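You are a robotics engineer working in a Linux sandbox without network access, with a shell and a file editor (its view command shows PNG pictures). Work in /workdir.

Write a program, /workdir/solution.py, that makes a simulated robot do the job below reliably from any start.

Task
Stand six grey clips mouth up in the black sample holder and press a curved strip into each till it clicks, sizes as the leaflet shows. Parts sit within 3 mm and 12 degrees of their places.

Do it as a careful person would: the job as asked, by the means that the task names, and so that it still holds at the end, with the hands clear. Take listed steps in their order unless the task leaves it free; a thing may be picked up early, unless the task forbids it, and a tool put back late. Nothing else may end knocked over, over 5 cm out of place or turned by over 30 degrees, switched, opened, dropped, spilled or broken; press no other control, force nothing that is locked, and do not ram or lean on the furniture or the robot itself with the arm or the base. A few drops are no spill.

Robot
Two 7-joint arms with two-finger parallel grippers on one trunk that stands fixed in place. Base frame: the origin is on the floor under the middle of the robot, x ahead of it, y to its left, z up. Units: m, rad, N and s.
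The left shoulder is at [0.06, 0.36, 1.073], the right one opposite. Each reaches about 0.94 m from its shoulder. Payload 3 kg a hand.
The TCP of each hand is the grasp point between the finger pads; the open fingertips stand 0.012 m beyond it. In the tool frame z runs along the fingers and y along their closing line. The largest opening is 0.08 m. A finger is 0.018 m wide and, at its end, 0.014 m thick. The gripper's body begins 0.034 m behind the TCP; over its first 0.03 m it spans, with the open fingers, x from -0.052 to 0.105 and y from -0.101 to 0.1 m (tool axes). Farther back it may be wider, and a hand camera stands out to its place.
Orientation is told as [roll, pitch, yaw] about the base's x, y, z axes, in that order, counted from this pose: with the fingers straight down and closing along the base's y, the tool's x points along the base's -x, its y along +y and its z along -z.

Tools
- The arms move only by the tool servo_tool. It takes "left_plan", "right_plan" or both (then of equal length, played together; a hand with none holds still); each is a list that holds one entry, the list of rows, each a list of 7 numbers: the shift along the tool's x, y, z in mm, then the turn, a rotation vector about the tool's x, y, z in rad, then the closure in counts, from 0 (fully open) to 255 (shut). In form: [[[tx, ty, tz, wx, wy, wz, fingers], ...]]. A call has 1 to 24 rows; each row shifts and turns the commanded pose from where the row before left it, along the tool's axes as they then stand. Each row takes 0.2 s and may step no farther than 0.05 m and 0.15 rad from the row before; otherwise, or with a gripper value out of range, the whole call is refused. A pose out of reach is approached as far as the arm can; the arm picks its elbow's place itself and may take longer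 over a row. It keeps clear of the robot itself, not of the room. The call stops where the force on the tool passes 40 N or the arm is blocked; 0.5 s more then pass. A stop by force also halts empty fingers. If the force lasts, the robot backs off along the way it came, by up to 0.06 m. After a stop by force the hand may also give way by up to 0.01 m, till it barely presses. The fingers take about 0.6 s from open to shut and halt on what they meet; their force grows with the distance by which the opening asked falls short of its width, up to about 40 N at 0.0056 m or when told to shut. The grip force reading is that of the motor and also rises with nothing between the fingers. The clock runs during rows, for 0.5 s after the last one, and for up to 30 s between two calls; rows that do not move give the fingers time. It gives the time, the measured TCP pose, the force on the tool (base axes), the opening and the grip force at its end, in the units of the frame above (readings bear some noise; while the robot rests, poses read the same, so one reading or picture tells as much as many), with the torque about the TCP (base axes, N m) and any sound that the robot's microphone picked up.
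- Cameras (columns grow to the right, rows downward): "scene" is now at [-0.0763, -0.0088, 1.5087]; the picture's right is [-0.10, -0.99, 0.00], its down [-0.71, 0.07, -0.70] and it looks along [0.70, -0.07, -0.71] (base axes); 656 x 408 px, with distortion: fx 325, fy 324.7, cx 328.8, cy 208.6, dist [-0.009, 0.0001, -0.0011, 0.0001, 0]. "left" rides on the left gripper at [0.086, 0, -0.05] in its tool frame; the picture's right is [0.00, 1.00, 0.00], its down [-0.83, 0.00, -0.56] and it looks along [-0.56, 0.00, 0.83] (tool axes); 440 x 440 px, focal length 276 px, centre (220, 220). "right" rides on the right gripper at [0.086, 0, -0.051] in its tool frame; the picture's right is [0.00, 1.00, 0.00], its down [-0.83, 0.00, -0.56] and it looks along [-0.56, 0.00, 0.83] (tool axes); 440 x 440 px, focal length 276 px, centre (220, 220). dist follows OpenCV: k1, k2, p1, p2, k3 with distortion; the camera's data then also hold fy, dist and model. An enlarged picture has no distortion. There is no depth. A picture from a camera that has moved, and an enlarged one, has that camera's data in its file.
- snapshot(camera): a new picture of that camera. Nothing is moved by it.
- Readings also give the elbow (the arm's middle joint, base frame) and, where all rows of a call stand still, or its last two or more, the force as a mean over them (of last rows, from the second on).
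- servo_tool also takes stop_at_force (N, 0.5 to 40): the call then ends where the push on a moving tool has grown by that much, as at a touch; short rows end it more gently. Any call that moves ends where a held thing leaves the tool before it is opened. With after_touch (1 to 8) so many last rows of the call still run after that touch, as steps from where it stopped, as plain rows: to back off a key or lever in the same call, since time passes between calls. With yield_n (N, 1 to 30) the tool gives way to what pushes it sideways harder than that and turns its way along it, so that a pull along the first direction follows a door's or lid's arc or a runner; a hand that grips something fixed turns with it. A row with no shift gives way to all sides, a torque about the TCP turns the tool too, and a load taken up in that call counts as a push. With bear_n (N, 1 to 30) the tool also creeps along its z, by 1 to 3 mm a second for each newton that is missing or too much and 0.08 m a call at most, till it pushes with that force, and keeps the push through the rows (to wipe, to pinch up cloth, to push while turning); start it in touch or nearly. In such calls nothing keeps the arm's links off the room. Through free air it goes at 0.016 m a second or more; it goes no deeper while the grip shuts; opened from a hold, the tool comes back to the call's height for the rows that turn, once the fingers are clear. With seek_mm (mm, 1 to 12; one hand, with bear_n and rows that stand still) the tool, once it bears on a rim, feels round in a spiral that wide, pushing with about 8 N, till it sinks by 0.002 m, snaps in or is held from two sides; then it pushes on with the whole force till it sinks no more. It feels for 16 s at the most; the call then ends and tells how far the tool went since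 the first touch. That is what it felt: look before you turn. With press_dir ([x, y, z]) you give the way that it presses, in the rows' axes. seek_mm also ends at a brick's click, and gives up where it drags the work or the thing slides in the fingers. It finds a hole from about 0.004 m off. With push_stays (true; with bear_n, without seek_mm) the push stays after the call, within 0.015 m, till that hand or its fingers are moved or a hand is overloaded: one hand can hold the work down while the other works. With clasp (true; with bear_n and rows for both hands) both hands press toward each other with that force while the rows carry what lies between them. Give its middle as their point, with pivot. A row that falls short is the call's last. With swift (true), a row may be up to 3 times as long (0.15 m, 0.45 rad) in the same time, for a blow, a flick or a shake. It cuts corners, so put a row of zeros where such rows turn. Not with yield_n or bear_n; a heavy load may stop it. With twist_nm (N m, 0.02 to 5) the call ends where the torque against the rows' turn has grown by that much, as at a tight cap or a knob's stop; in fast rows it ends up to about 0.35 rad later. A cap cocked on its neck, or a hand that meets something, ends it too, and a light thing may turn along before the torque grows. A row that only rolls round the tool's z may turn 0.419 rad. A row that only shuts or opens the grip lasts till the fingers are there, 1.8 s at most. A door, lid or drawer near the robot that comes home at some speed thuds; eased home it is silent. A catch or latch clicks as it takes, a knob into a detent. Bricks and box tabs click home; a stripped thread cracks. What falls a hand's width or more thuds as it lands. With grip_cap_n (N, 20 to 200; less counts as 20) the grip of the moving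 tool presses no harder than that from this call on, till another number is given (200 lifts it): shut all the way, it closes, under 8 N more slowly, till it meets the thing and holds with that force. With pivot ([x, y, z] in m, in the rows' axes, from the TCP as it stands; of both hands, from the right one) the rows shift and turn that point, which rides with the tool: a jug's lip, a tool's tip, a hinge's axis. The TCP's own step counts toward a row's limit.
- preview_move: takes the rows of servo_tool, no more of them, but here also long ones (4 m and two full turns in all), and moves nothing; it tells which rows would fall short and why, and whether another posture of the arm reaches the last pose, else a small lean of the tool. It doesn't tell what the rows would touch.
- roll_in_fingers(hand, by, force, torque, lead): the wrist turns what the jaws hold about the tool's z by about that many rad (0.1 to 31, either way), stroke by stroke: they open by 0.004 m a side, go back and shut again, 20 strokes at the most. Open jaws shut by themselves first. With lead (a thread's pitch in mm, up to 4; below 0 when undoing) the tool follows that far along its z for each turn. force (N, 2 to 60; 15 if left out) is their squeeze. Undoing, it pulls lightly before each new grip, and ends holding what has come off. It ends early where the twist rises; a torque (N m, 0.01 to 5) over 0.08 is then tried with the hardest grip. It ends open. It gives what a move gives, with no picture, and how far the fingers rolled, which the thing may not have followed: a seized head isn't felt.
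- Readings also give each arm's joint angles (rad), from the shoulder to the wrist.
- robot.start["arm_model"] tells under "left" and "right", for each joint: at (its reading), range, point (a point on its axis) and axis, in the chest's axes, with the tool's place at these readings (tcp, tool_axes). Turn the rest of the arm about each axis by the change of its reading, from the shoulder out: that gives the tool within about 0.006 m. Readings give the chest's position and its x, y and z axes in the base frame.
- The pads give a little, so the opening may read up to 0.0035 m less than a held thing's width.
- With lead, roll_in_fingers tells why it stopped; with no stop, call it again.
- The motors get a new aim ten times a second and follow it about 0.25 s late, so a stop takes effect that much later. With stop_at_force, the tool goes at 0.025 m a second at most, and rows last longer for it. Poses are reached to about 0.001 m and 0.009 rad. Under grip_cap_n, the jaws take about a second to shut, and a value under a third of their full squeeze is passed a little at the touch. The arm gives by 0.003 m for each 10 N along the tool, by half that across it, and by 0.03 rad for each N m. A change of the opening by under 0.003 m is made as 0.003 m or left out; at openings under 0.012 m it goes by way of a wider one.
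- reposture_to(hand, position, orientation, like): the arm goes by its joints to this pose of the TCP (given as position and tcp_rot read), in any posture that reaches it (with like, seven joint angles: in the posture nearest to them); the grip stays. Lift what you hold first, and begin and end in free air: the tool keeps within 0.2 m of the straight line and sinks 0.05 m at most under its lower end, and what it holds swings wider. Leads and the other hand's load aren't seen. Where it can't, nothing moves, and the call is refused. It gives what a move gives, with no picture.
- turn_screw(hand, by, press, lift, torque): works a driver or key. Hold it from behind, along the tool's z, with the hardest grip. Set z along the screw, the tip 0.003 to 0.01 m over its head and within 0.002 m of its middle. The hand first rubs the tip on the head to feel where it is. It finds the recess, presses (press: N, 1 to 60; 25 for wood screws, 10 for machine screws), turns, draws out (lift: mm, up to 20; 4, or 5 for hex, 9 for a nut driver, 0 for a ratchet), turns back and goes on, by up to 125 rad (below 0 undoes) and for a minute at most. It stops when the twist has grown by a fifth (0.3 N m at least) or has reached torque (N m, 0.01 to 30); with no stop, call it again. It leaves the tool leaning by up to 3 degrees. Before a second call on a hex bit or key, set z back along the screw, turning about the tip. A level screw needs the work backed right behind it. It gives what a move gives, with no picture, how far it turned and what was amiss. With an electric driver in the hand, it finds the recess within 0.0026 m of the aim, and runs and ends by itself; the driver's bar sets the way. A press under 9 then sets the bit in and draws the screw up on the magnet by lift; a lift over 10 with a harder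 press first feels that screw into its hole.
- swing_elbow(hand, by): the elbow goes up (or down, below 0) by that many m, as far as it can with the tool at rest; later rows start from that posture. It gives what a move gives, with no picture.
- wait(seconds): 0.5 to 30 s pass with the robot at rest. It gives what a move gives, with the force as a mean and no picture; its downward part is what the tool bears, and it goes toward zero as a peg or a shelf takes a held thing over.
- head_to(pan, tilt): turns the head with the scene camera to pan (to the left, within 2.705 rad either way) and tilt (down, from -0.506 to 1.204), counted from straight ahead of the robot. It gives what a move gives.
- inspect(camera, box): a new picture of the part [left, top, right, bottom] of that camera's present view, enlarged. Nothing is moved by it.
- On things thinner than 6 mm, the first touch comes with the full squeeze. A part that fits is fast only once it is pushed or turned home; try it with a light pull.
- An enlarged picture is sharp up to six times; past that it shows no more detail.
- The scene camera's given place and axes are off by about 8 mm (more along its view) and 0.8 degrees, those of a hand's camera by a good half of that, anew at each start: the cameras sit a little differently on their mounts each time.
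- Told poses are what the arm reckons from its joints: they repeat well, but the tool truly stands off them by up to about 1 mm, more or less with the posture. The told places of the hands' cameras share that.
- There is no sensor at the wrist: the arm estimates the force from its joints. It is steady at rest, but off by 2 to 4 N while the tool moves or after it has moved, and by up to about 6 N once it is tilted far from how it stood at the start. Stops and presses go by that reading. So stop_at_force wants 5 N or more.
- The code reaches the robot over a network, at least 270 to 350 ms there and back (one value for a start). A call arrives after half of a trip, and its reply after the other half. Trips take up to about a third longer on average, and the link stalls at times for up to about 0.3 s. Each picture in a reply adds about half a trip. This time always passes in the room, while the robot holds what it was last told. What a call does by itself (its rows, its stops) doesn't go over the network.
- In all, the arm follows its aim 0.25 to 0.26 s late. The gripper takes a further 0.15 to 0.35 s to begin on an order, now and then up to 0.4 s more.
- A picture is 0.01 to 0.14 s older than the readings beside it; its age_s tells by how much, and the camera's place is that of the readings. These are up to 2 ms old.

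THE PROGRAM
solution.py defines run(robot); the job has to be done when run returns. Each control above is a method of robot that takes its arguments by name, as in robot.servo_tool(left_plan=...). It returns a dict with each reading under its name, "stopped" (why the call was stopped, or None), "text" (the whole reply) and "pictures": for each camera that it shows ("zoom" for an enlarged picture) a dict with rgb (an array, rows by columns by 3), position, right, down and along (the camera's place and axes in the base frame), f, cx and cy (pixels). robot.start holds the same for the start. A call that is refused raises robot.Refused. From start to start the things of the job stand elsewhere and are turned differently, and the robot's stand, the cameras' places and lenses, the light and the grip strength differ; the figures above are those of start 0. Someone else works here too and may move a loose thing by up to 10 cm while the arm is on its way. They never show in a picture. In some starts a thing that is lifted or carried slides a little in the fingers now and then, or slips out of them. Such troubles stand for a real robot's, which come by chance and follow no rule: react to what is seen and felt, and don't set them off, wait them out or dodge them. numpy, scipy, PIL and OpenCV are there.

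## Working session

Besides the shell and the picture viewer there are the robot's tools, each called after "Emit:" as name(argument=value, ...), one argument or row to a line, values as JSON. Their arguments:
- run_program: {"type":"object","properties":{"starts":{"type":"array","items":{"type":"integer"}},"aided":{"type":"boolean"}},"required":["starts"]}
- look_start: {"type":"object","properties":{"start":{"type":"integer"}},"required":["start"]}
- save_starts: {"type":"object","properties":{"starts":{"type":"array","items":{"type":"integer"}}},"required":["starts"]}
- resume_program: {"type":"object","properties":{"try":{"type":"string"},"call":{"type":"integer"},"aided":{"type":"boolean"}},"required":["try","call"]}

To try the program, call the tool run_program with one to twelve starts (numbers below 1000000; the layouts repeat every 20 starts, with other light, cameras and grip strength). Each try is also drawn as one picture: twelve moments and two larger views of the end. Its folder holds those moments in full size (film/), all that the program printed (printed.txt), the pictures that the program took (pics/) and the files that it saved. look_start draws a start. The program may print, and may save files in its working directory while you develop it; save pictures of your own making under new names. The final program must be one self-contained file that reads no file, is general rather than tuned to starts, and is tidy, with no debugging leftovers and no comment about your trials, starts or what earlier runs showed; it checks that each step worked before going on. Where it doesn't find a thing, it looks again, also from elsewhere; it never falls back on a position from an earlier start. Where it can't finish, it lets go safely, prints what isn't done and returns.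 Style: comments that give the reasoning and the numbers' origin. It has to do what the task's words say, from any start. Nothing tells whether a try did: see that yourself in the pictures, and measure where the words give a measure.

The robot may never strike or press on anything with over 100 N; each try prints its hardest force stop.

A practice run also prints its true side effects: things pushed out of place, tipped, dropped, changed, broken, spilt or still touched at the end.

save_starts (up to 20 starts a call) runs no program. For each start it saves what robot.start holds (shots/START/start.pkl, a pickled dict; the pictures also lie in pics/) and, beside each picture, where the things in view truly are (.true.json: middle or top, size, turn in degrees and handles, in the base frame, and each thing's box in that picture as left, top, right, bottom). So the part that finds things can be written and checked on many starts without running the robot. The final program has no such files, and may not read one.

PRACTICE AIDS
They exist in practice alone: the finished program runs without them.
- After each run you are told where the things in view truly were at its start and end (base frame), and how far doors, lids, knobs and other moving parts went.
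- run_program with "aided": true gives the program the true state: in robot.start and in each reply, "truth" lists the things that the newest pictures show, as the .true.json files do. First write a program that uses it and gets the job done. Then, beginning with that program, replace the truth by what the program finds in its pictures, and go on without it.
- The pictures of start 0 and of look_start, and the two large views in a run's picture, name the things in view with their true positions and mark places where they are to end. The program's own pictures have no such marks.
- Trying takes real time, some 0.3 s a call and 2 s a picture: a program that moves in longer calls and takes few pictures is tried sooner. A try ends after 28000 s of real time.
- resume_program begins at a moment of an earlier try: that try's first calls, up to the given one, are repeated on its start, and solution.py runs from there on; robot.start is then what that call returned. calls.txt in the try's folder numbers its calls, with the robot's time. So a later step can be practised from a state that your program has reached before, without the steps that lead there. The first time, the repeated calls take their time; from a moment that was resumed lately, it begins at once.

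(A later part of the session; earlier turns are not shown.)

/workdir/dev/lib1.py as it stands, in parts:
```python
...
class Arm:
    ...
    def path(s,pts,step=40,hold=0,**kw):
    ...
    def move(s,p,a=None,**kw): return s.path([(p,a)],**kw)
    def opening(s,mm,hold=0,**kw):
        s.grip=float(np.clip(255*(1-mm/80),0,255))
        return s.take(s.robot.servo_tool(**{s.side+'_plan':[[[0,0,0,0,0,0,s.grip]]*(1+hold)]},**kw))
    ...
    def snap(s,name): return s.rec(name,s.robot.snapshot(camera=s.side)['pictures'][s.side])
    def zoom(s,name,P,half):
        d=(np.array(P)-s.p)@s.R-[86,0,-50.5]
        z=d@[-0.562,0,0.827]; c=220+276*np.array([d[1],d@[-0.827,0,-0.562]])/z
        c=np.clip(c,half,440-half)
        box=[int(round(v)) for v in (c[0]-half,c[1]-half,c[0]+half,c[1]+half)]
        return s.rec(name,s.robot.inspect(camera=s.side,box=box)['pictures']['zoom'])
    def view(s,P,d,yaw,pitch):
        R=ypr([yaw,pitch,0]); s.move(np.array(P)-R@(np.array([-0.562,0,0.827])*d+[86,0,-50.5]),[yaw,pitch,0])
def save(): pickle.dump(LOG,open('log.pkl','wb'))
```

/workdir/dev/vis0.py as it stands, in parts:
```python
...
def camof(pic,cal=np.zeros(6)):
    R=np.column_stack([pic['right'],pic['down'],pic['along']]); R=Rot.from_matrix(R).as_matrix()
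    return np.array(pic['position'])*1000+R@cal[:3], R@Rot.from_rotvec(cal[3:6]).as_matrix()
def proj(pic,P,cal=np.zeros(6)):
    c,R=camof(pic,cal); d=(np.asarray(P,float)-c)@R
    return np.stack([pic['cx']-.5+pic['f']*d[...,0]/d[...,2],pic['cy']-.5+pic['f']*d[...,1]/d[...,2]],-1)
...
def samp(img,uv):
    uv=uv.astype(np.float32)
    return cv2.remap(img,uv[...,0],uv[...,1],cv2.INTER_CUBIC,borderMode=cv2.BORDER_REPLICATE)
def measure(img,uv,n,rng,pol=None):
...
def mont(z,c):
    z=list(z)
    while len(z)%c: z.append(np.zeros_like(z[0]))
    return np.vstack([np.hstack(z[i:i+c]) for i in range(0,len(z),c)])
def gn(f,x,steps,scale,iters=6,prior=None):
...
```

```bash
cd /workdir; cat >> dev/vis0.py <<'E'
def box_edges(B,step=0.5):
    """B: (n,2,3) lo/hi. points, tangents of the true (sharp) edges of the union."""
    P=[];T=[]
    for lo,hi in B:
        for k in range(3):
            a,b=(k+1)%3,(k+2)%3; n=max(1,int((hi[k]-lo[k])/step))
            for u in (lo[a],hi[a]):
                for v in (lo[b],hi[b]):
                    p=np.zeros((n,3)); p[:,k]=lo[k]+(hi[k]-lo[k])*(np.arange(n)+.5)/n; p[:,a]=u; p[:,b]=v
                    P.append(p); T.append(np.tile(np.eye(3)[k],(n,1)))
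    P=np.vstack(P);T=np.vstack(T); A=np.roll(T,1,1); Bv=np.roll(T,2,1)
    cnt=sum((((P+.02*(s*A+t*Bv))[:,None]>B[None,:,0])&((P+.02*(s*A+t*Bv))[:,None]<B[None,:,1])).all(-1).any(-1).astype(int) for s in(-1,1) for t in(-1,1))
    k=cnt%2==1
    return P[k],T[k]
def visible(P,eye,B):
    d=eye-P; d/=np.linalg.norm(d,axis=1)[:,None]; inv=1/np.where(abs(d)<1e-9,1e-9,d)
    t0=(B[None,:,0]-P[:,None])*inv[:,None]; t1=(B[None,:,1]-P[:,None])*inv[:,None]
    a=np.maximum(np.minimum(t0,t1).max(-1),0); b=np.maximum(t0,t1).min(-1)
    return ~((b-a)>0.03).any(1)
E
cat > dev/m4.py <<'E'
import sys; sys.path.insert(0,'dev')
from vis0 import *
np.set_printoptions(suppress=True,linewidth=200,precision=3)
L=pickle.load(open('runs/008_start0/log.pkl','rb')); cal=np.load('runs/009_start0/x.npy')[:6]
V=[l['pic'] for l in L if l['name'] in('Cside','Ctop','Cobl')]
# corner picks in the montage (view, u, v, model point)
def W(x,P): return np.asarray(P,float)@Rot.from_euler('z',x[3]).as_matrix().T+x[:3]
B=np.array([[[-7,-2.1,0],[-5.6,2.1,14]],[[5.6,-2.1,0],[7,2.1,14]]],float)
P,T=box_edges(B,0.3)
out=[]
X=[]
for p in V:
    img=p['rgb'].astype(np.float32); x=np.array([576.3,-64,740,np.radians(138)])
    c,R=camof(p,cal); vis=visible(P,(c-x[:3])@Rot.from_euler('z',x[3]).as_matrix(),np.array([[[-7,-1.5,0],[7,1.5,13]],*B]))
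    g=cv2.GaussianBlur(img,(0,0),2); gx=cv2.Sobel(g,-1,1,0); gy=cv2.Sobel(g,-1,0,1)
    uv=proj(p,W(x,P[vis]),cal); t=proj(p,W(x,P[vis]+.1*T[vis]),cal)-uv; t/=np.linalg.norm(t,axis=1)[:,None]; n=np.stack([-t[:,1],t[:,0]],-1)
    S=np.array([(a,b) for a in range(-40,41,2) for b in range(-40,41,2)])
    q=uv[None]+S[:,None]; ins=((q>2)&(q<437)).all(-1)
    sc=(np.minimum(np.linalg.norm(samp(gx,q)*n[None,:,0,None]+samp(gy,q)*n[None,:,1,None],axis=-1),40)*ins).sum(1)
    sh=S[np.argmax(sc)]
    for rng in (5,3,3):
        uv=proj(p,W(x,P[vis]),cal)+sh; sh=0; k=((uv>8)&(uv<432)).all(1)
        off,m=measure(img,uv[k],n[k],rng); q=uv[k]+off[:,None]*n[k]; good=m>3
        x,r=gn(lambda x:(((proj(p,W(x,P[vis][k]),cal)-q)*n[k]).sum(1))[good],x,[.01,.01,.01,1e-4],0.5,prior=[1,1,0.1,.05])
    print(x,np.median(abs(r))); X.append(x)
pickle.dump(X,open('dev/clipx.pkl','wb'))
def face(p,x,O,U,Vv,ru,rv,res=0.025):
    u,v=np.meshgrid(np.arange(*ru,res),np.arange(rv[1],rv[0],-res))
    Q=W(x,np.array(O)+u[...,None]*U+v[...,None]*Vv); uv=proj(p,Q,cal).astype(np.float32)
    im=cv2.remap(p['rgb'],uv[...,0],uv[...,1],cv2.INTER_CUBIC)[...,::-1]; im=np.clip(im*1.7,0,255).astype(np.uint8)
    for a in range(int(ru[0]),int(ru[1])+1):
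        for b in range(int(rv[0]),int(rv[1])+1): cv2.circle(im,(round((a-ru[0])/res),round((rv[1]-b)/res)),1 if (a%5 or b%5) else 3,(0,0,255),-1)
    return im
e=np.eye(3)
ims=[face(V[1],X[1],[0,1.55,0],e[0],e[2],(-8,8),(-1,15)),face(V[5],X[5],[0,-1.55,0],e[0],e[2],(-8,8),(-1,15)),face(V[7],X[7],[0,0,14],e[0],e[1],(-8,8),(-8,8)),face(V[6],X[6],[0,0,13],e[0],e[1],(-8,8),(-8,8))]
cv2.imwrite('pics/m.png',mont(ims,2))
E
python3 dev/m4.py
```

```text
[577.858 -63.673 739.735   2.423] 0.24613866898531667
[575.995 -66.03  739.962   2.41 ] 0.9552358429613811
[577.751 -64.111 740.115   2.402] 0.2609631065147922
[577.901 -63.737 739.988   2.391] 0.34011952003184587
[578.007 -64.193 740.126   2.398] 0.29720282324559233
[578.264 -63.927 740.411   2.402] 0.41291679259255787
[575.896 -62.532 740.096   2.412] 0.9997853838854511
[576.826 -65.47  739.845   2.423] 0.7091485448140957
```

View /workdir/pics/m.png

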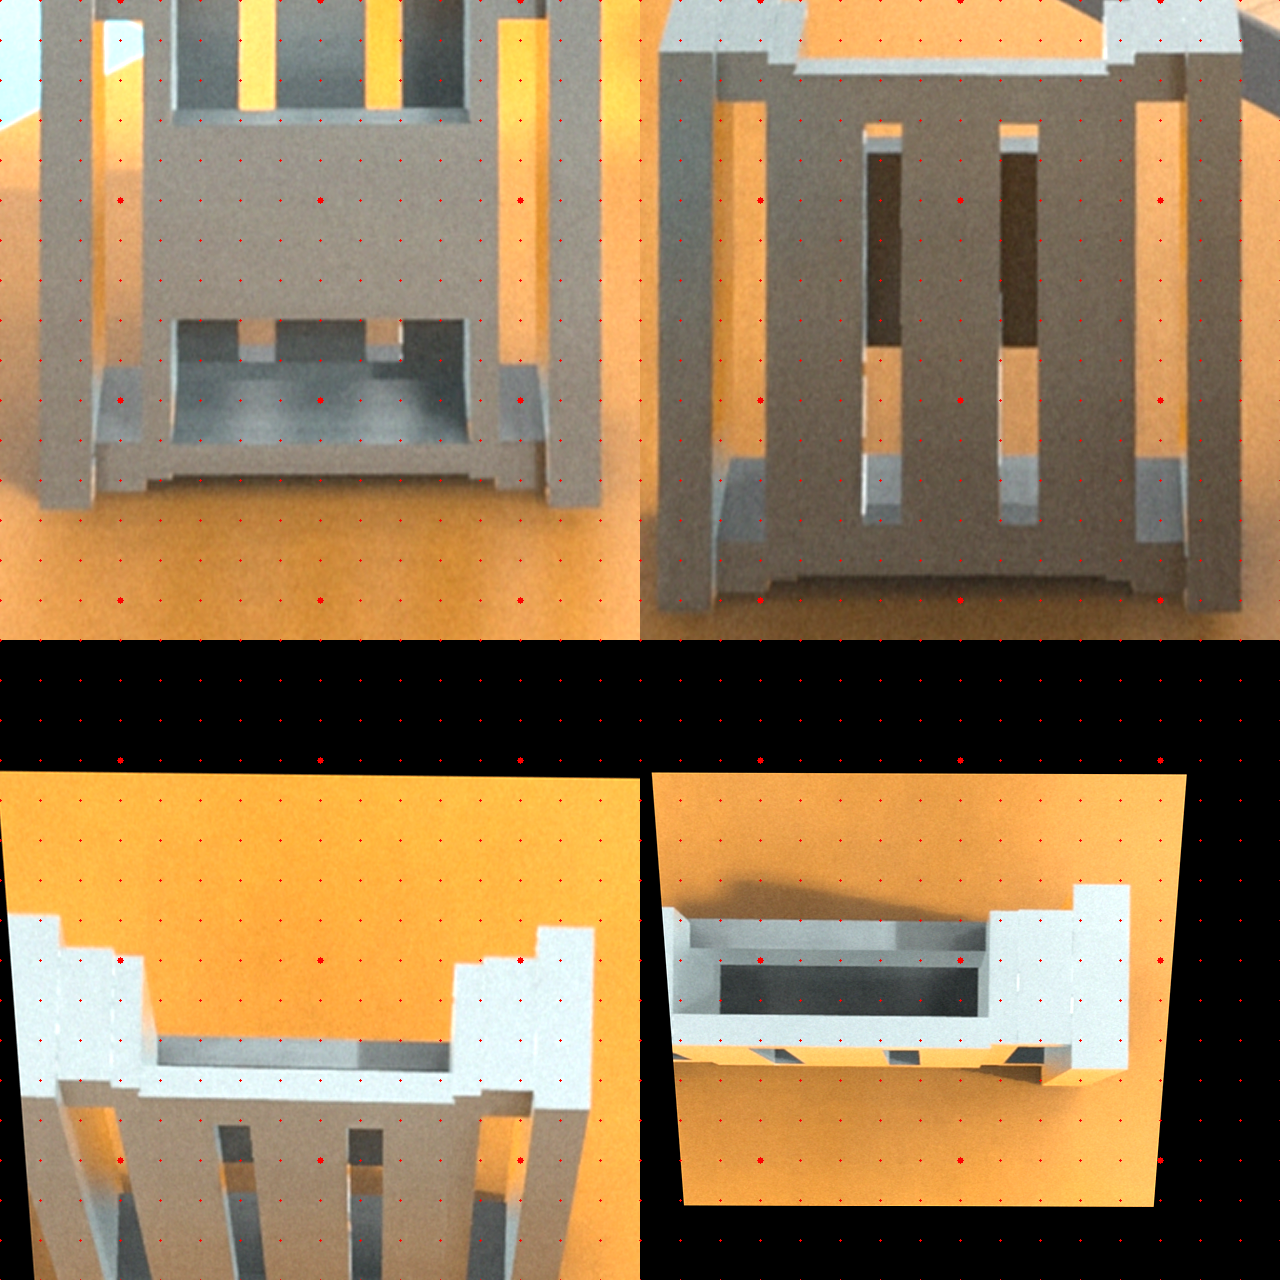

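```bash
cd /workdir; cat > dev/m5.py <<'E'
import sys; sys.path.insert(0,'dev')
from vis0 import *
np.set_printoptions(suppress=True,linewidth=200,precision=3)
L=pickle.load(open('runs/008_start0/log.pkl','rb')); cal=np.load('runs/009_start0/x.npy')[:6]
V=[l['pic'] for l in L if l['name'] in('Cside','Ctop','Cobl')]
def W(x,P): return np.asarray(P,float)@Rot.from_euler('z',x[3]).as_matrix().T+x[:3]
names='a pw pt H gx mx ty my pz0 pz1 gz0 gz1 b0 b1 b2 b3 s0 s1 sz0 sz1 k0 k1 f1 by'.split()
d0=np.array([7.2,5.85,2.2,14,4.55,3.8,1.6,.85,.6,13.15,.45,13.4,.2,1.45,12.45,13.7,1.25,2.2,1.9,11.9,4.75,9.7,1.65,1.55])
def boxes(d):
    a,pw,pt,H,gx,mx,ty,my,pz0,pz1,gz0,gz1,b0,b1,b2,b3,s0,s1,sz0,sz1,k0,k1,f1,by=d
    half=[(pw,a,-pt,pt,0,H),(mx,gx,-ty,ty,gz0,gz1),(gx,pw,-by,by,b0,b1),(gx,pw,-by,by,b2,b3),(s1,mx,-ty,-my,sz0,sz1)]
    B=half+[(-x1,-x0,*r) for x0,x1,*r in half]+[(-s0,s0,-ty,-my,sz0,sz1),(-mx,mx,-ty,-my,sz1,pz1),(-mx,mx,-ty,-my,f1,sz0),(-mx,mx,-ty,ty,pz0,f1),(-mx,mx,my,ty,k0,k1)]
    return np.array(B,float).reshape(-1,3,2).transpose(0,2,1)
def raw(B,N):
    P=[];T=[]
    for (lo,hi),nn in zip(B,N):
        for k in range(3):
            a,b=(k+1)%3,(k+2)%3; n=nn[k]
            for u in (lo[a],hi[a]):
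                for v in (lo[b],hi[b]):
                    p=np.zeros((n,3)); p[:,k]=lo[k]+(hi[k]-lo[k])*(np.arange(n)+.5)/n; p[:,a]=u; p[:,b]=v; P.append(p);T.append(np.tile(np.eye(3)[k],(n,1)))
    return np.vstack(P),np.vstack(T)
B=boxes(d0); N=np.maximum(1,((B[:,1]-B[:,0])/0.4).astype(int))
P0,T=raw(B,N); A=np.roll(T,1,1); Bv=np.roll(T,2,1)
cnt=sum((((P0+.07*(s*A+t*Bv))[:,None]>B[None,:,0])&((P0+.07*(s*A+t*Bv))[:,None]<B[None,:,1])).all(-1).any(-1).astype(int) for s in(-1,1) for t in(-1,1))
keep=cnt%2==1; T=T[keep]; P0=P0[keep]
Jd=np.stack([(raw(boxes(d0+e*.01),N)[0][keep]-P0)/.01 for e in np.eye(len(d0))],-1)
X=[np.array([577.9,-64,740,2.405]) for p in V]; d=d0.copy()
def geom(p,x,d):
    P=P0+Jd@(d-d0); c,R=camof(p,cal); vis=visible(P,(c-x[:3])@Rot.from_euler('z',x[3]).as_matrix(),boxes(d))
    uv=proj(p,W(x,P),cal); t=proj(p,W(x,P+.1*T),cal)-uv; t/=np.linalg.norm(t,axis=1)[:,None]
    return np.where(vis)[0],uv[vis],np.stack([-t[:,1],t[:,0]],-1)[vis]
SH=[]
for p,x in zip(V,X):
    img=p['rgb'].astype(np.float32); i,uv,n=geom(p,x,d)
    g=cv2.GaussianBlur(img,(0,0),2); gx=cv2.Sobel(g,-1,1,0); gy=cv2.Sobel(g,-1,0,1)
    S=np.array([(a,b) for a in range(-30,31,2) for b in range(-30,31,2)])
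    q=uv[None]+S[:,None]; ins=((q>2)&(q<437)).all(-1)
    sc=(np.minimum(np.linalg.norm(samp(gx,q)*n[None,:,0,None]+samp(gy,q)*n[None,:,1,None],axis=-1),40)*ins).sum(1)
    SH.append(S[np.argmax(sc)])
for rng in (5,4,3,2,2):
    O=[]
    for j,(p,x) in enumerate(zip(V,X)):
        i,uv,n=geom(p,x,d); uv=uv+SH[j]; SH[j]=0; k=((uv>8)&(uv<432)).all(1)
        off,m=measure(p['rgb'].astype(np.float32),uv[k],n[k],rng); g=m>3
        O.append((i[k][g],(uv[k]+off[:,None]*n[k])[g],n[k][g]))
    nd=len(d0)
    def f(v):
        P=P0+Jd@(v[:nd]-d0)
        return np.concatenate([((proj(p,W(v[nd+4*j:nd+4*j+4],P[i]),cal)-q)*n).sum(1) for j,(p,(i,q,n)) in enumerate(zip(V,O))]+[(v[nd+2::4]-740)*3]*30)
    v,r=gn(f,np.r_[d,np.ravel(X)],np.r_[[.01]*nd,[.01,.01,.01,1e-4]*len(V)],0.4,iters=4,prior=np.r_[[.1]*nd,[2,2,1,.05]*len(V)])
    d=v[:nd]; X=v[nd:].reshape(-1,4); print(np.median(abs(r)))
print(dict(zip(names,np.round(d,2).tolist()))); print(X)
ims=[]
for p,x in zip(V,X):
    im=np.clip(p['rgb'][...,::-1]*1.5,0,255).astype(np.uint8)
    for u in geom(p,x,d)[1]: cv2.circle(im,tuple(np.round(u).astype(int)),0,(0,0,255),-1)
    ims.append(im)
cv2.imwrite('pics/m.png',mont([ims[k] for k in (1,4,5,7)],2))
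E
python3 dev/m5.py
```

```text
0.4492381796851532
0.3548896185203715
0.33932237610225663
0.31766894373757715
0.3184800005033529
{'a': 7.34, 'pw': 5.96, 'pt': 2.25, 'H': 14.05, 'gx': 4.68, 'mx': 3.91, 'ty': 1.75, 'my': 0.96, 'pz0': 0.58, 'pz1': 13.26, 'gz0': 0.46, 'gz1': 13.41, 'b0': 0.09, 'b1': 1.36, 'b2': 12.51, 'b3': 13.79, 's0': 1.25, 's1': 2.2, 'sz0': 1.87, 'sz1': 12.0, 'k0': 4.67, 'k1': 9.79, 'f1': 1.38, 'by': 1.66}
[[577.906 -63.718 739.849   2.402]
 [578.698 -63.071 740.069   2.403]
 [577.461 -63.66  739.983   2.402]
 [578.085 -63.679 739.991   2.399]
 [577.791 -63.833 739.923   2.401]
 [577.743 -64.91  739.852   2.401]
 [578.594 -64.364 740.158   2.401]
 [578.272 -64.716 740.132   2.402]]
```

View /workdir/pics/m.png

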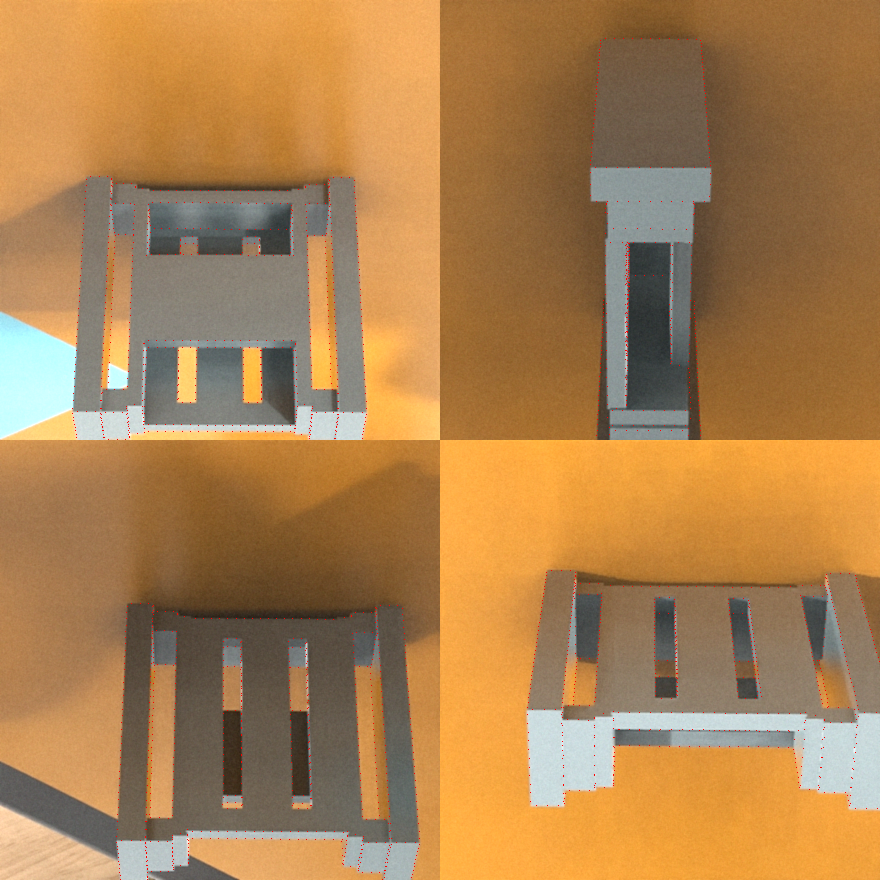

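```bash
cd /workdir; cat > dev/e6.py <<'E'
def run(robot):
    A=Arm(robot,'right'); L=Arm(robot,'left')
    def say(t): print(t,A.r['time'],np.round(A.p,1),np.round(A.a,1),A.w,A.r['right_finger_force'],A.F,A.r['stopped'],{k:v for k,v in A.r.items() if 'sound' in k or 'hear' in k})
    C=np.array([615.3,-60.5,740])
    A.grip=255*(1-26/80)
    A.move(C+[0,0,60],[55,0,0]); A.move(C+[0,0,30]); A.zoom('pre',C+[0,0,12],45)
    A.move(C+[0,0,19.5],step=5); A.zoom('at',C+[0,0,12],45)
    A.opening(0,grip_cap_n=20); say('shut'); A.zoom('shut',C+[0,0,12],45)
    A.move(C+[0,0,60],step=20); say('lift'); A.zoom('held',A.p-[0,0,8],45)
    S=np.array([710.2,-108.9,748])
    A.move(S+[0,0,50],[0,0,0]); A.move(S+[0,0,28],step=10); say('over'); A.zoom('over',A.p-[0,0,14],45)
    A.move(S+[0,0,17],step=2,stop_at_force=6); say('down'); print(A.r['text']); A.zoom('down',A.p-[0,0,14],45)
    A.opening(22); say('open')
    A.move(S+[0,0,40],step=10); A.zoom('in',S+[0,0,8],37)
    # strip
    T=np.array([808,-145,772.])
    A.opening(20)
    A.move([710,-145,820]); A.move(T+[0,0,40]); A.zoom('Tpre',T-[0,0,8],70); A.move(T,step=10); A.zoom('Tat',T-[0,0,12],60)
    A.opening(0,grip_cap_n=40); say('shut'); A.zoom('Tshut',T-[0,0,12],60)
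    A.move(T+[0,0,10],step=2); say('lift'); A.move(T+[0,0,60],step=20); say('lift'); A.zoom('Theld',A.p-[0,0,12],50)
    A.move([600,-100,950],[0,0,0])
    P=A.p-[0,0,15]
    L.move([520,150,1047],[-90,-50,0])
    L.view(P+[0,0,-10],170,-90,-56); L.zoom('Tside',P,37); L.snap('Tside1')
    A.move([600,-100,950],[90,0,0]); L.zoom('Tfront',P,37)
    A.move([600,-100,950],[45,0,0]); L.zoom('Tobl',P,37)
    L.move([450,300,1047],[0,0,0])
    A.move([600,-100,950],[0,0,0])
    A.move(S+[0,0,70]); A.move(S+[0,0,45],step=10); A.zoom('Tover',S+[0,0,16],37)
    save()
E
cat dev/lib1.py dev/e6.py > solution.py
cat > dev/show.py <<'E'
import sys,pickle; sys.path.insert(0,'/workdir/dev')
from vis0 import *
L=pickle.load(open(sys.argv[1]+'/log.pkl','rb')); L=[l for l in L if 'pic' in l]
cols=int(sys.argv[2]); sel=sys.argv[3:]
ims=[]
for i,l in enumerate(L):
    if sel and not any((s==str(i)) or (':' in s and int(s.split(':')[0])<=i<int(s.split(':')[1])) or s==l['name'] for s in sel): continue
    im=cv2.rotate(l['pic']['rgb'],cv2.ROTATE_180)[...,::-1]; im=np.clip(im*1.25,0,255).astype(np.uint8)
    im=cv2.resize(im,(440,440)) if im.shape[:2]!=(440,440) else im.copy()
    cv2.putText(im,f"{i} {l['name']}",(3,14),0,0.5,(0,255,255),1); ims.append(im)
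cv2.imwrite('/workdir/pics/m.png',mont(ims,cols))
E
```

```text
(no output)
```

Emit:
run_program(
  starts=[0],
)

```text
start 0: the program ran to its end; ended at 64 s after 42 calls; force stops 0; side effects: sh strip2 is still touched; picture: runs/010_start0/film.png
truly, at the start (base frame, m): upright grey clip middle [0.615, -0.061, 0.747], turned -35.0 degrees; upright grey clip middle [0.778, -0.183, 0.747], turned 175.0 degrees; upright grey clip middle [0.77, -0.33, 0.747], turned 154.0 degrees; upright grey clip middle [0.723, -0.235, 0.755], turned 146.0 degrees; upright grey clip middle [0.599, -0.03, 0.747], turned -23.0 degrees; upright grey clip middle [0.577, -0.065, 0.747], turned 138.0 degrees; short sample strip middle [0.812, -0.254, 0.762], turned -90.0 degrees; short sample strip middle [0.812, -0.146, 0.762], turned -90.0 degrees; medium sample strip middle [0.817, -0.29, 0.765], turned -90.0 degrees; medium sample strip middle [0.817, -0.182, 0.765], turned -90.0 degrees; long sample strip middle [0.825, -0.11, 0.768], turned -90.0 degrees; long sample strip middle [0.825, -0.218, 0.768], turned -90.0 degrees; white sample box right lid wing middle [0.48, 0.152, 0.741], turned to 0.0 degrees (shut 90.0, open 0.0); white sample box lid middle [0.595, 0.155, 0.741], turned to 0.0 degrees (shut 90.0, open 0.0); white sample box lid flap middle [0.595, 0.059, 0.741], turned to 0.0 degrees (shut 90.0, open 0.0); white sample box right back ear middle [0.47, 0.256, 0.741], turned to 0.0 degrees (shut 90.0, open 0.0)
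truly, at the end (base frame, m): upright grey clip middle [0.679, -0.094, 0.747], turned -75.0 degrees; upright grey clip middle [0.778, -0.183, 0.747], turned 175.0 degrees; upright grey clip middle [0.77, -0.33, 0.747], turned 154.0 degrees; upright grey clip middle [0.723, -0.235, 0.755], turned 146.0 degrees; short sample strip middle [0.812, -0.254, 0.762], turned -90.0 degrees; short sample strip middle [0.714, -0.109, 0.783], turned -90.0 degrees; medium sample strip middle [0.817, -0.29, 0.765], turned -90.0 degrees; medium sample strip middle [0.817, -0.182, 0.765], turned -90.0 degrees; long sample strip middle [0.825, -0.11, 0.768], turned -90.0 degrees; long sample strip middle [0.825, -0.218, 0.768], turned -90.0 degrees; white sample box lid flap middle [0.595, 0.059, 0.741], turned to 0.0 degrees (shut 90.0, open 0.0); leaflet middle [0.944, -0.23, 0.873], turned -90.0 degrees; white sample box left lid wing middle [0.71, 0.152, 0.741], turned to 0.0 degrees (shut 90.0, open 0.0); yellow packet middle [0.8, 0.152, 0.75], turned -85.0 degrees; white sample box lid middle [0.595, 0.155, 0.741], turned to 0.0 degrees (shut 90.0, open 0.0); white sample box right back ear middle [0.47, 0.256, 0.741], turned to 0.0 degrees (shut 90.0, open 0.0)
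truly, parts that move: white sample box right lid wing turns from 90 (shut) to 0 (open) degrees: 0 at the start, 0 to 0 on the way, 0 at the end; white sample box lid turns from 90 (shut) to 0 (open) degrees: 0 at the start, 0 to 0 on the way, 0 at the end; white sample box lid flap turns from 90 (shut) to 0 (open) degrees: 0 at the start, 0 to 0 on the way, 0 at the end; white sample box right back ear turns from 90 (shut) to 0 (open) degrees: 0 at the start, 0 to 0 on the way, 0 at the end; white sample box left lid wing turns from 90 (shut) to 0 (open) degrees: 0 at the start, 0 to 0 on the way, 0 at the end; white sample box back wall turns from 90 (shut) to 0 (open) degrees: -0 at the start, -0 to -0 on the way, -0 at the end; white sample box right side turns from 90 (shut) to 0 (open) degrees: 0 at the start, 0 to 0 on the way, 0 at the end
shut 9.5 [615.6 -59.8 759.8] [54.9  0.   0.1] 14.0 20.2 [0.9 1.2 0.4] None {}
lift 11.5 [615.  -60.5 799.6] [54.9  0.   0.1] 14.0 20.0 [ 0.2  0.4 -0.9] None {}
STOPPED stopped in row 7 (right hand): the held thing left the tool; the commanded pose is now the measured one
over 16.0 [ 710.1 -108.8  776. ] [ 1.1 -0.1  0.2] 0.0 16.1 [ 2.4  0.5 -1. ] None {}
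down 18.8 [ 710.1 -109.4  765.9] [ 1.1 -0.1  0.2] 0.0 15.5 [0.6 1.1 1.9] None {}
time: 18.8
left_position: [0.5009, 0.1148, 1.047]
left_tcp_rot: [0.0, 0.0, 0.0]
left_ft_force: [-0.2, -1.8, 0.0]
left_wrist_torque: [0.24, -0.02, -0.03]
left_width: 0.0801
left_finger_force: 0.0
left_joint angles: [0.414, -0.101, 0.093, 2.251, 0.01, 0.99, 0.499]
left_elbow: [0.1029, 0.333, 1.3961]
right_position: [0.7101, -0.1094, 0.7659]
right_tcp_rot: [0.003, -0.002, 0.019]
right_ft_force: [0.6, 1.1, 1.9]
right_wrist_torque: [-0.04, 0.22, 0.19]
right_width: 0.0
right_finger_force: 15.5
right_joint angles: [0.356, 0.88, 0.014, 1.555, -0.012, 0.705, 0.354]
right_elbow: [0.337, -0.256, 1.2111]
right joints allow a turn about the tool's z of: [2.094, -4.538]
chest position: [-0.0002, -0.0, 1.073]
chest axes: [[1.0, 0.0, 0.0001], [0.0, 1.0, 0.0], [-0.0001, 0.0, 1.0]]
head pan, tilt: [-0.099, 0.796]
open 20.6 [ 710.2 -109.3  765.9] [ 1.1 -0.1  0.2] 22.0 0.0 [1.4 1.7 0.7] None {}
shut 31.1 [ 808.  -145.7  773.3] [ 1.1 -0.1  0.2] 6.6 40.7 [2.3 0.3 0.5] None {}
lift 33.6 [ 808.1 -145.3  783. ] [ 1.  -0.1  0.2] 6.6 40.2 [ 1.5  2.  -0.3] None {}
lift 35.0 [ 808.3 -145.6  832.1] [1.  0.  0.2] 6.6 40.2 [ 2.1  1.6 -0.7] None {}
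short [599.7        -21.07730479 968.36867023] [600.9 -14.7 970.9]
short [ 450.  300. 1047.] [ 451.7  293.9 1050.6]
```

```bash
cd /workdir; python3 dev/show.py runs/010_start0 4
```

```text
(no output)
```

View /workdir/pics/m.png

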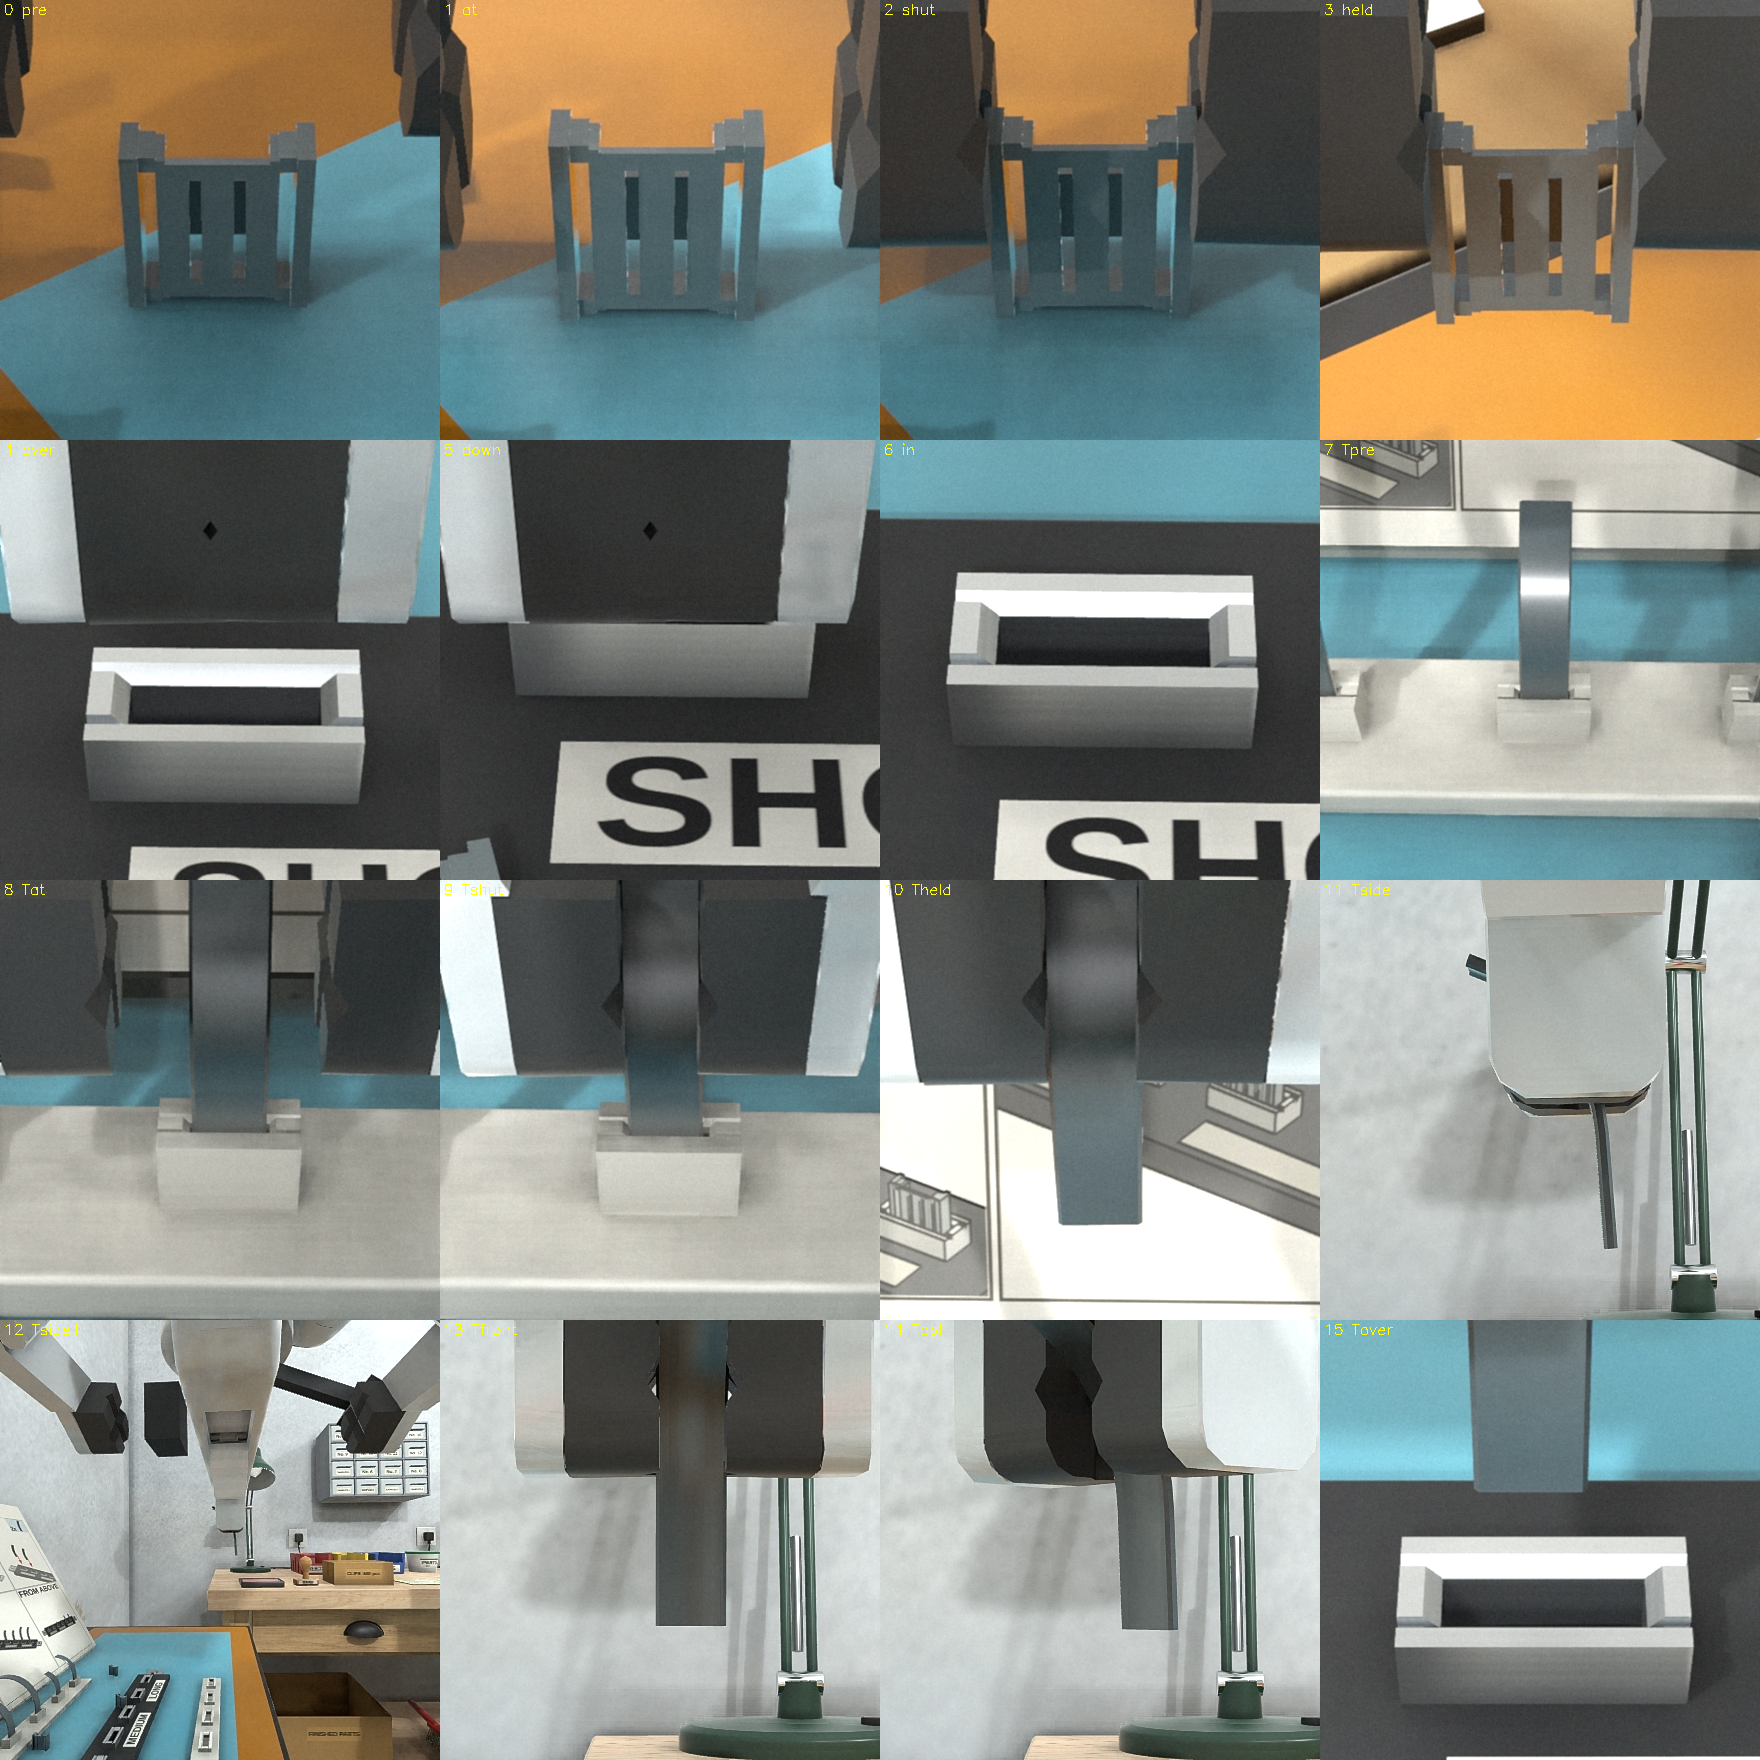

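```bash
cd /workdir; cat > dev/e7.py <<'E'
def run(robot):
    A=Arm(robot,'right'); L=Arm(robot,'left')
    out=open('out.txt','w')
    def say(t): print(t,A.r['time'],np.round(A.p,1),np.round(A.a,1),A.w,A.r['right_finger_force'],A.F,A.r['stopped'],[l for l in A.r['text'].split('\n') if ':' not in l or l.split(':')[0] not in A.r or 'ound' in l or 'click' in l],file=out,flush=True)
    A.move([680,-200,880],[0,0,0])
    for name,P,yaws in (('long',[822,-110,770],(-55,0,25)),('med',[815,-290,767],(55,0,-25)),('short',[811,-254,764],(35,-35))):
        for yaw in yaws:
            A.view(P,170,yaw,-12); A.zoom(name,P,58)
    A.move([680,-200,880],[0,0,0])
    for C,yaw,S in (([615.3,-60.5,740],55,[710.2,-108.9,748]),([599.5,-29.6,740],67,[710.2,-144.9,748])):
        C=np.array(C);S=np.array(S)
        A.grip=255*(1-24/80)
        A.move(C+[0,0,60],[yaw,0,0]); A.move(C+[0,0,19.5],step=10)
        A.opening(0,grip_cap_n=40); say('shut')
        A.move(C+[0,0,50],step=20); say('lift'); A.zoom('held',A.p-[0,0,8],45)
        A.move(S+[0,0,42],[0,0,0],step=20);  say('carry'); A.move(S+[0,0,28],step=10); say('over'); A.zoom('over',A.p-[0,0,14],45)
        A.move(S+[0,0,17],step=2,stop_at_force=6); say('down'); A.zoom('down',A.p-[0,0,14],45)
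        A.opening(22); say('open')
        A.move(S+[0,0,40],step=10); A.zoom('in',S+[0,0,8],37)
    S=np.array([710.2,-108.9,748])
    T=np.array([808,-145,774.])
    A.opening(20)
    A.move([710,-145,820]); A.move(T+[0,0,40],[0,3,0]);  A.move(T,step=10)
    A.opening(0,grip_cap_n=40); say('shut')
    A.move(T+[0,0,30],step=10); say('lift'); 
    A.move(S+[0,0,60],[0,0,0],step=20); A.move(S+[2,0,46],step=10); say('over'); A.zoom('Tover',S+[0,0,14],37)
    L.move([560,150,950],[-70,-30,0])
    L.view(S+[0,0,14],190,-90,-35); L.zoom('Tside',S+[0,0,14],37)
    save()
E
cat dev/lib1.py dev/e7.py > solution.py
```

```text
(no output)
```

Emit:
run_program(
  starts=[0],
)

```text
start 0: the program ran to its end; ended at 84 s after 56 calls; force stops 1, the hardest at 40 N; side effects: sh strip2 is still touched; picture: runs/011_start0/film.png
truly, at the start (base frame, m): upright grey clip middle [0.615, -0.061, 0.747], turned -35.0 degrees; upright grey clip middle [0.778, -0.183, 0.747], turned 175.0 degrees; upright grey clip middle [0.77, -0.33, 0.747], turned 154.0 degrees; upright grey clip middle [0.723, -0.235, 0.755], turned 146.0 degrees; upright grey clip middle [0.599, -0.03, 0.747], turned -23.0 degrees; upright grey clip middle [0.577, -0.065, 0.747], turned 138.0 degrees; short sample strip middle [0.812, -0.254, 0.762], turned -90.0 degrees; short sample strip middle [0.812, -0.146, 0.762], turned -90.0 degrees; medium sample strip middle [0.817, -0.29, 0.765], turned -90.0 degrees; medium sample strip middle [0.817, -0.182, 0.765], turned -90.0 degrees; long sample strip middle [0.825, -0.11, 0.768], turned -90.0 degrees; long sample strip middle [0.825, -0.218, 0.768], turned -90.0 degrees; white sample box right lid wing middle [0.48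, 0.152, 0.741], turned to 0.0 degrees (shut 90.0, open 0.0); white sample box lid middle [0.595, 0.155, 0.741], turned to 0.0 degrees (shut 90.0, open 0.0); white sample box lid flap middle [0.595, 0.059, 0.741], turned to 0.0 degrees (shut 90.0, open 0.0); white sample box right back ear middle [0.47, 0.256, 0.741], turned to 0.0 degrees (shut 90.0, open 0.0)
truly, at the end (base frame, m): upright grey clip middle [0.71, -0.11, 0.755], turned -90.0 degrees; upright grey clip middle [0.778, -0.183, 0.747], turned 175.0 degrees; upright grey clip middle [0.723, -0.235, 0.755], turned 146.0 degrees; upright grey clip middle [0.708, -0.144, 0.761], turned -90.0 degrees; upright grey clip middle [0.577, -0.065, 0.747], turned 138.0 degrees; short sample strip middle [0.812, -0.254, 0.762], turned -90.0 degrees; short sample strip middle [0.716, -0.114, 0.781], turned -92.0 degrees; medium sample strip middle [0.817, -0.29, 0.765], turned -90.0 degrees; medium sample strip middle [0.817, -0.182, 0.765], turned -90.0 degrees; long sample strip middle [0.825, -0.11, 0.768], turned -90.0 degrees; long sample strip middle [0.825, -0.218, 0.768], turned -90.0 degrees; white sample box lid flap middle [0.595, 0.059, 0.741], turned to 0.0 degrees (shut 90.0, open 0.0); white sample box left lid wing middle [0.71, 0.152, 0.741], turned to 0.0 degrees (shut 90.0, open 0.0); yellow packet middle [0.8, 0.152, 0.75], turned -85.0 degrees; white sample box lid middle [0.595, 0.155, 0.741], turned to 0.0 degrees (shut 90.0, open 0.0); leaflet middle [0.944, -0.23, 0.873], turned -90.0 degrees
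truly, parts that move: white sample box right lid wing turns from 90 (shut) to 0 (open) degrees: 0 at the start, 0 to 0 on the way, 0 at the end; white sample box lid turns from 90 (shut) to 0 (open) degrees: 0 at the start, 0 to 0 on the way, 0 at the end; white sample box lid flap turns from 90 (shut) to 0 (open) degrees: 0 at the start, 0 to 0 on the way, 0 at the end; white sample box right back ear turns from 90 (shut) to 0 (open) degrees: 0 at the start, 0 to 0 on the way, 0 at the end; white sample box left lid wing turns from 90 (shut) to 0 (open) degrees: 0 at the start, 0 to 0 on the way, 0 at the end; white sample box back wall turns from 90 (shut) to 0 (open) degrees: -0 at the start, -0 to -0 on the way, -0 at the end
STOPPED stopped in row 6 (right hand): the force on the tool changed by as much as was asked; the commanded pose now lies on the row's line, as far along as the tool got
STOPPED stopped in row 5 (right hand): the force on the tool changed by as much as was asked; the commanded pose now lies on the row's line, as far along as the tool got
STOPPED stopped in row 7 (right hand): the force on the tool passed its limit at 40 N (the readings are from after the stop) (hand on the other arm); the commanded pose is now the measured one
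```

```bash
cd /workdir; cat runs/011_start0/out.txt; python3 dev/show.py runs/011_start0 4 0 1 3 4 6 9:18
```

```text
shut 32.9 [614.6 -60.3 759.6] [55.1  0.2  0.1] 13.6 40.3 [-0.2  0.2  0.9] None []
lift 34.2 [614.5 -60.7 789.9] [55.1  0.2  0.1] 13.6 39.9 [ 0.8  1.7 -2.3] None []
carry 37.2 [ 709.9 -108.4  790.3] [ 0.1  0.  -0.3] 13.6 40.3 [-0.7  0.5 -1.6] None []
over 38.4 [ 709.3 -108.6  776.6] [ 0.2  0.  -0.3] 13.6 39.7 [0.4 1.8 0.9] None []
down 41.0 [ 710.  -109.3  772.7] [ 0.2  0.  -0.3] 13.6 39.9 [ 0.  -1.1 -1.6] stopped in row 6 (right hand): the force on the tool changed by as much as was asked; the commanded pose now lies on the row's line, as far along as the tool got []
open 43.1 [ 710.  -108.8  772.6] [ 0.2  0.  -0.3] 21.7 0.1 [ 1.2 -0.4 -1.3] None []
shut 51.0 [599.1 -28.3 760. ] [66.7  0.   0.1] 13.6 40.2 [ 0.4  1.3 -1.5] None []
lift 52.3 [600.  -28.3 790.9] [66.7  0.   0.1] 13.6 40.1 [ 0.8  0.6 -1.3] None []
carry 55.5 [ 709.7 -143.6  789.9] [ 0.1 -0.1  0.3] 13.6 40.0 [0.8 1.1 0.2] None []
over 56.8 [ 709.8 -144.1  775.9] [-0.4 -0.1  0.3] 13.299999999999999 39.5 [0.8 0.3 0.6] None []
down 59.5 [ 710.3 -144.1  773.7] [-0.3  0.   0.3] 13.6 39.7 [0.  2.  0.2] stopped in row 5 (right hand): the force on the tool changed by as much as was asked; the commanded pose now lies on the row's line, as far along as the tool got []
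open 61.6 [ 709.5 -144.1  773.7] [-0.4  0.   0.3] 22.4 0.0 [0.7 1.4 1.1] None []
shut 71.3 [ 807.5 -145.8  773.5] [ 0.2  3.2 -0.2] 6.6 39.9 [-0.3  0.5  0.1] None []
lift 72.8 [ 808.  -144.9  803.3] [ 0.2  3.3 -0.1] 6.6 39.6 [ 1.2  0.6 -0.4] None []
over 76.2 [ 711.6 -108.7  793.6] [ 0.1  0.2 -0.2] 6.6 40.2 [ 0.8 -0.1 -0.2] None []
```

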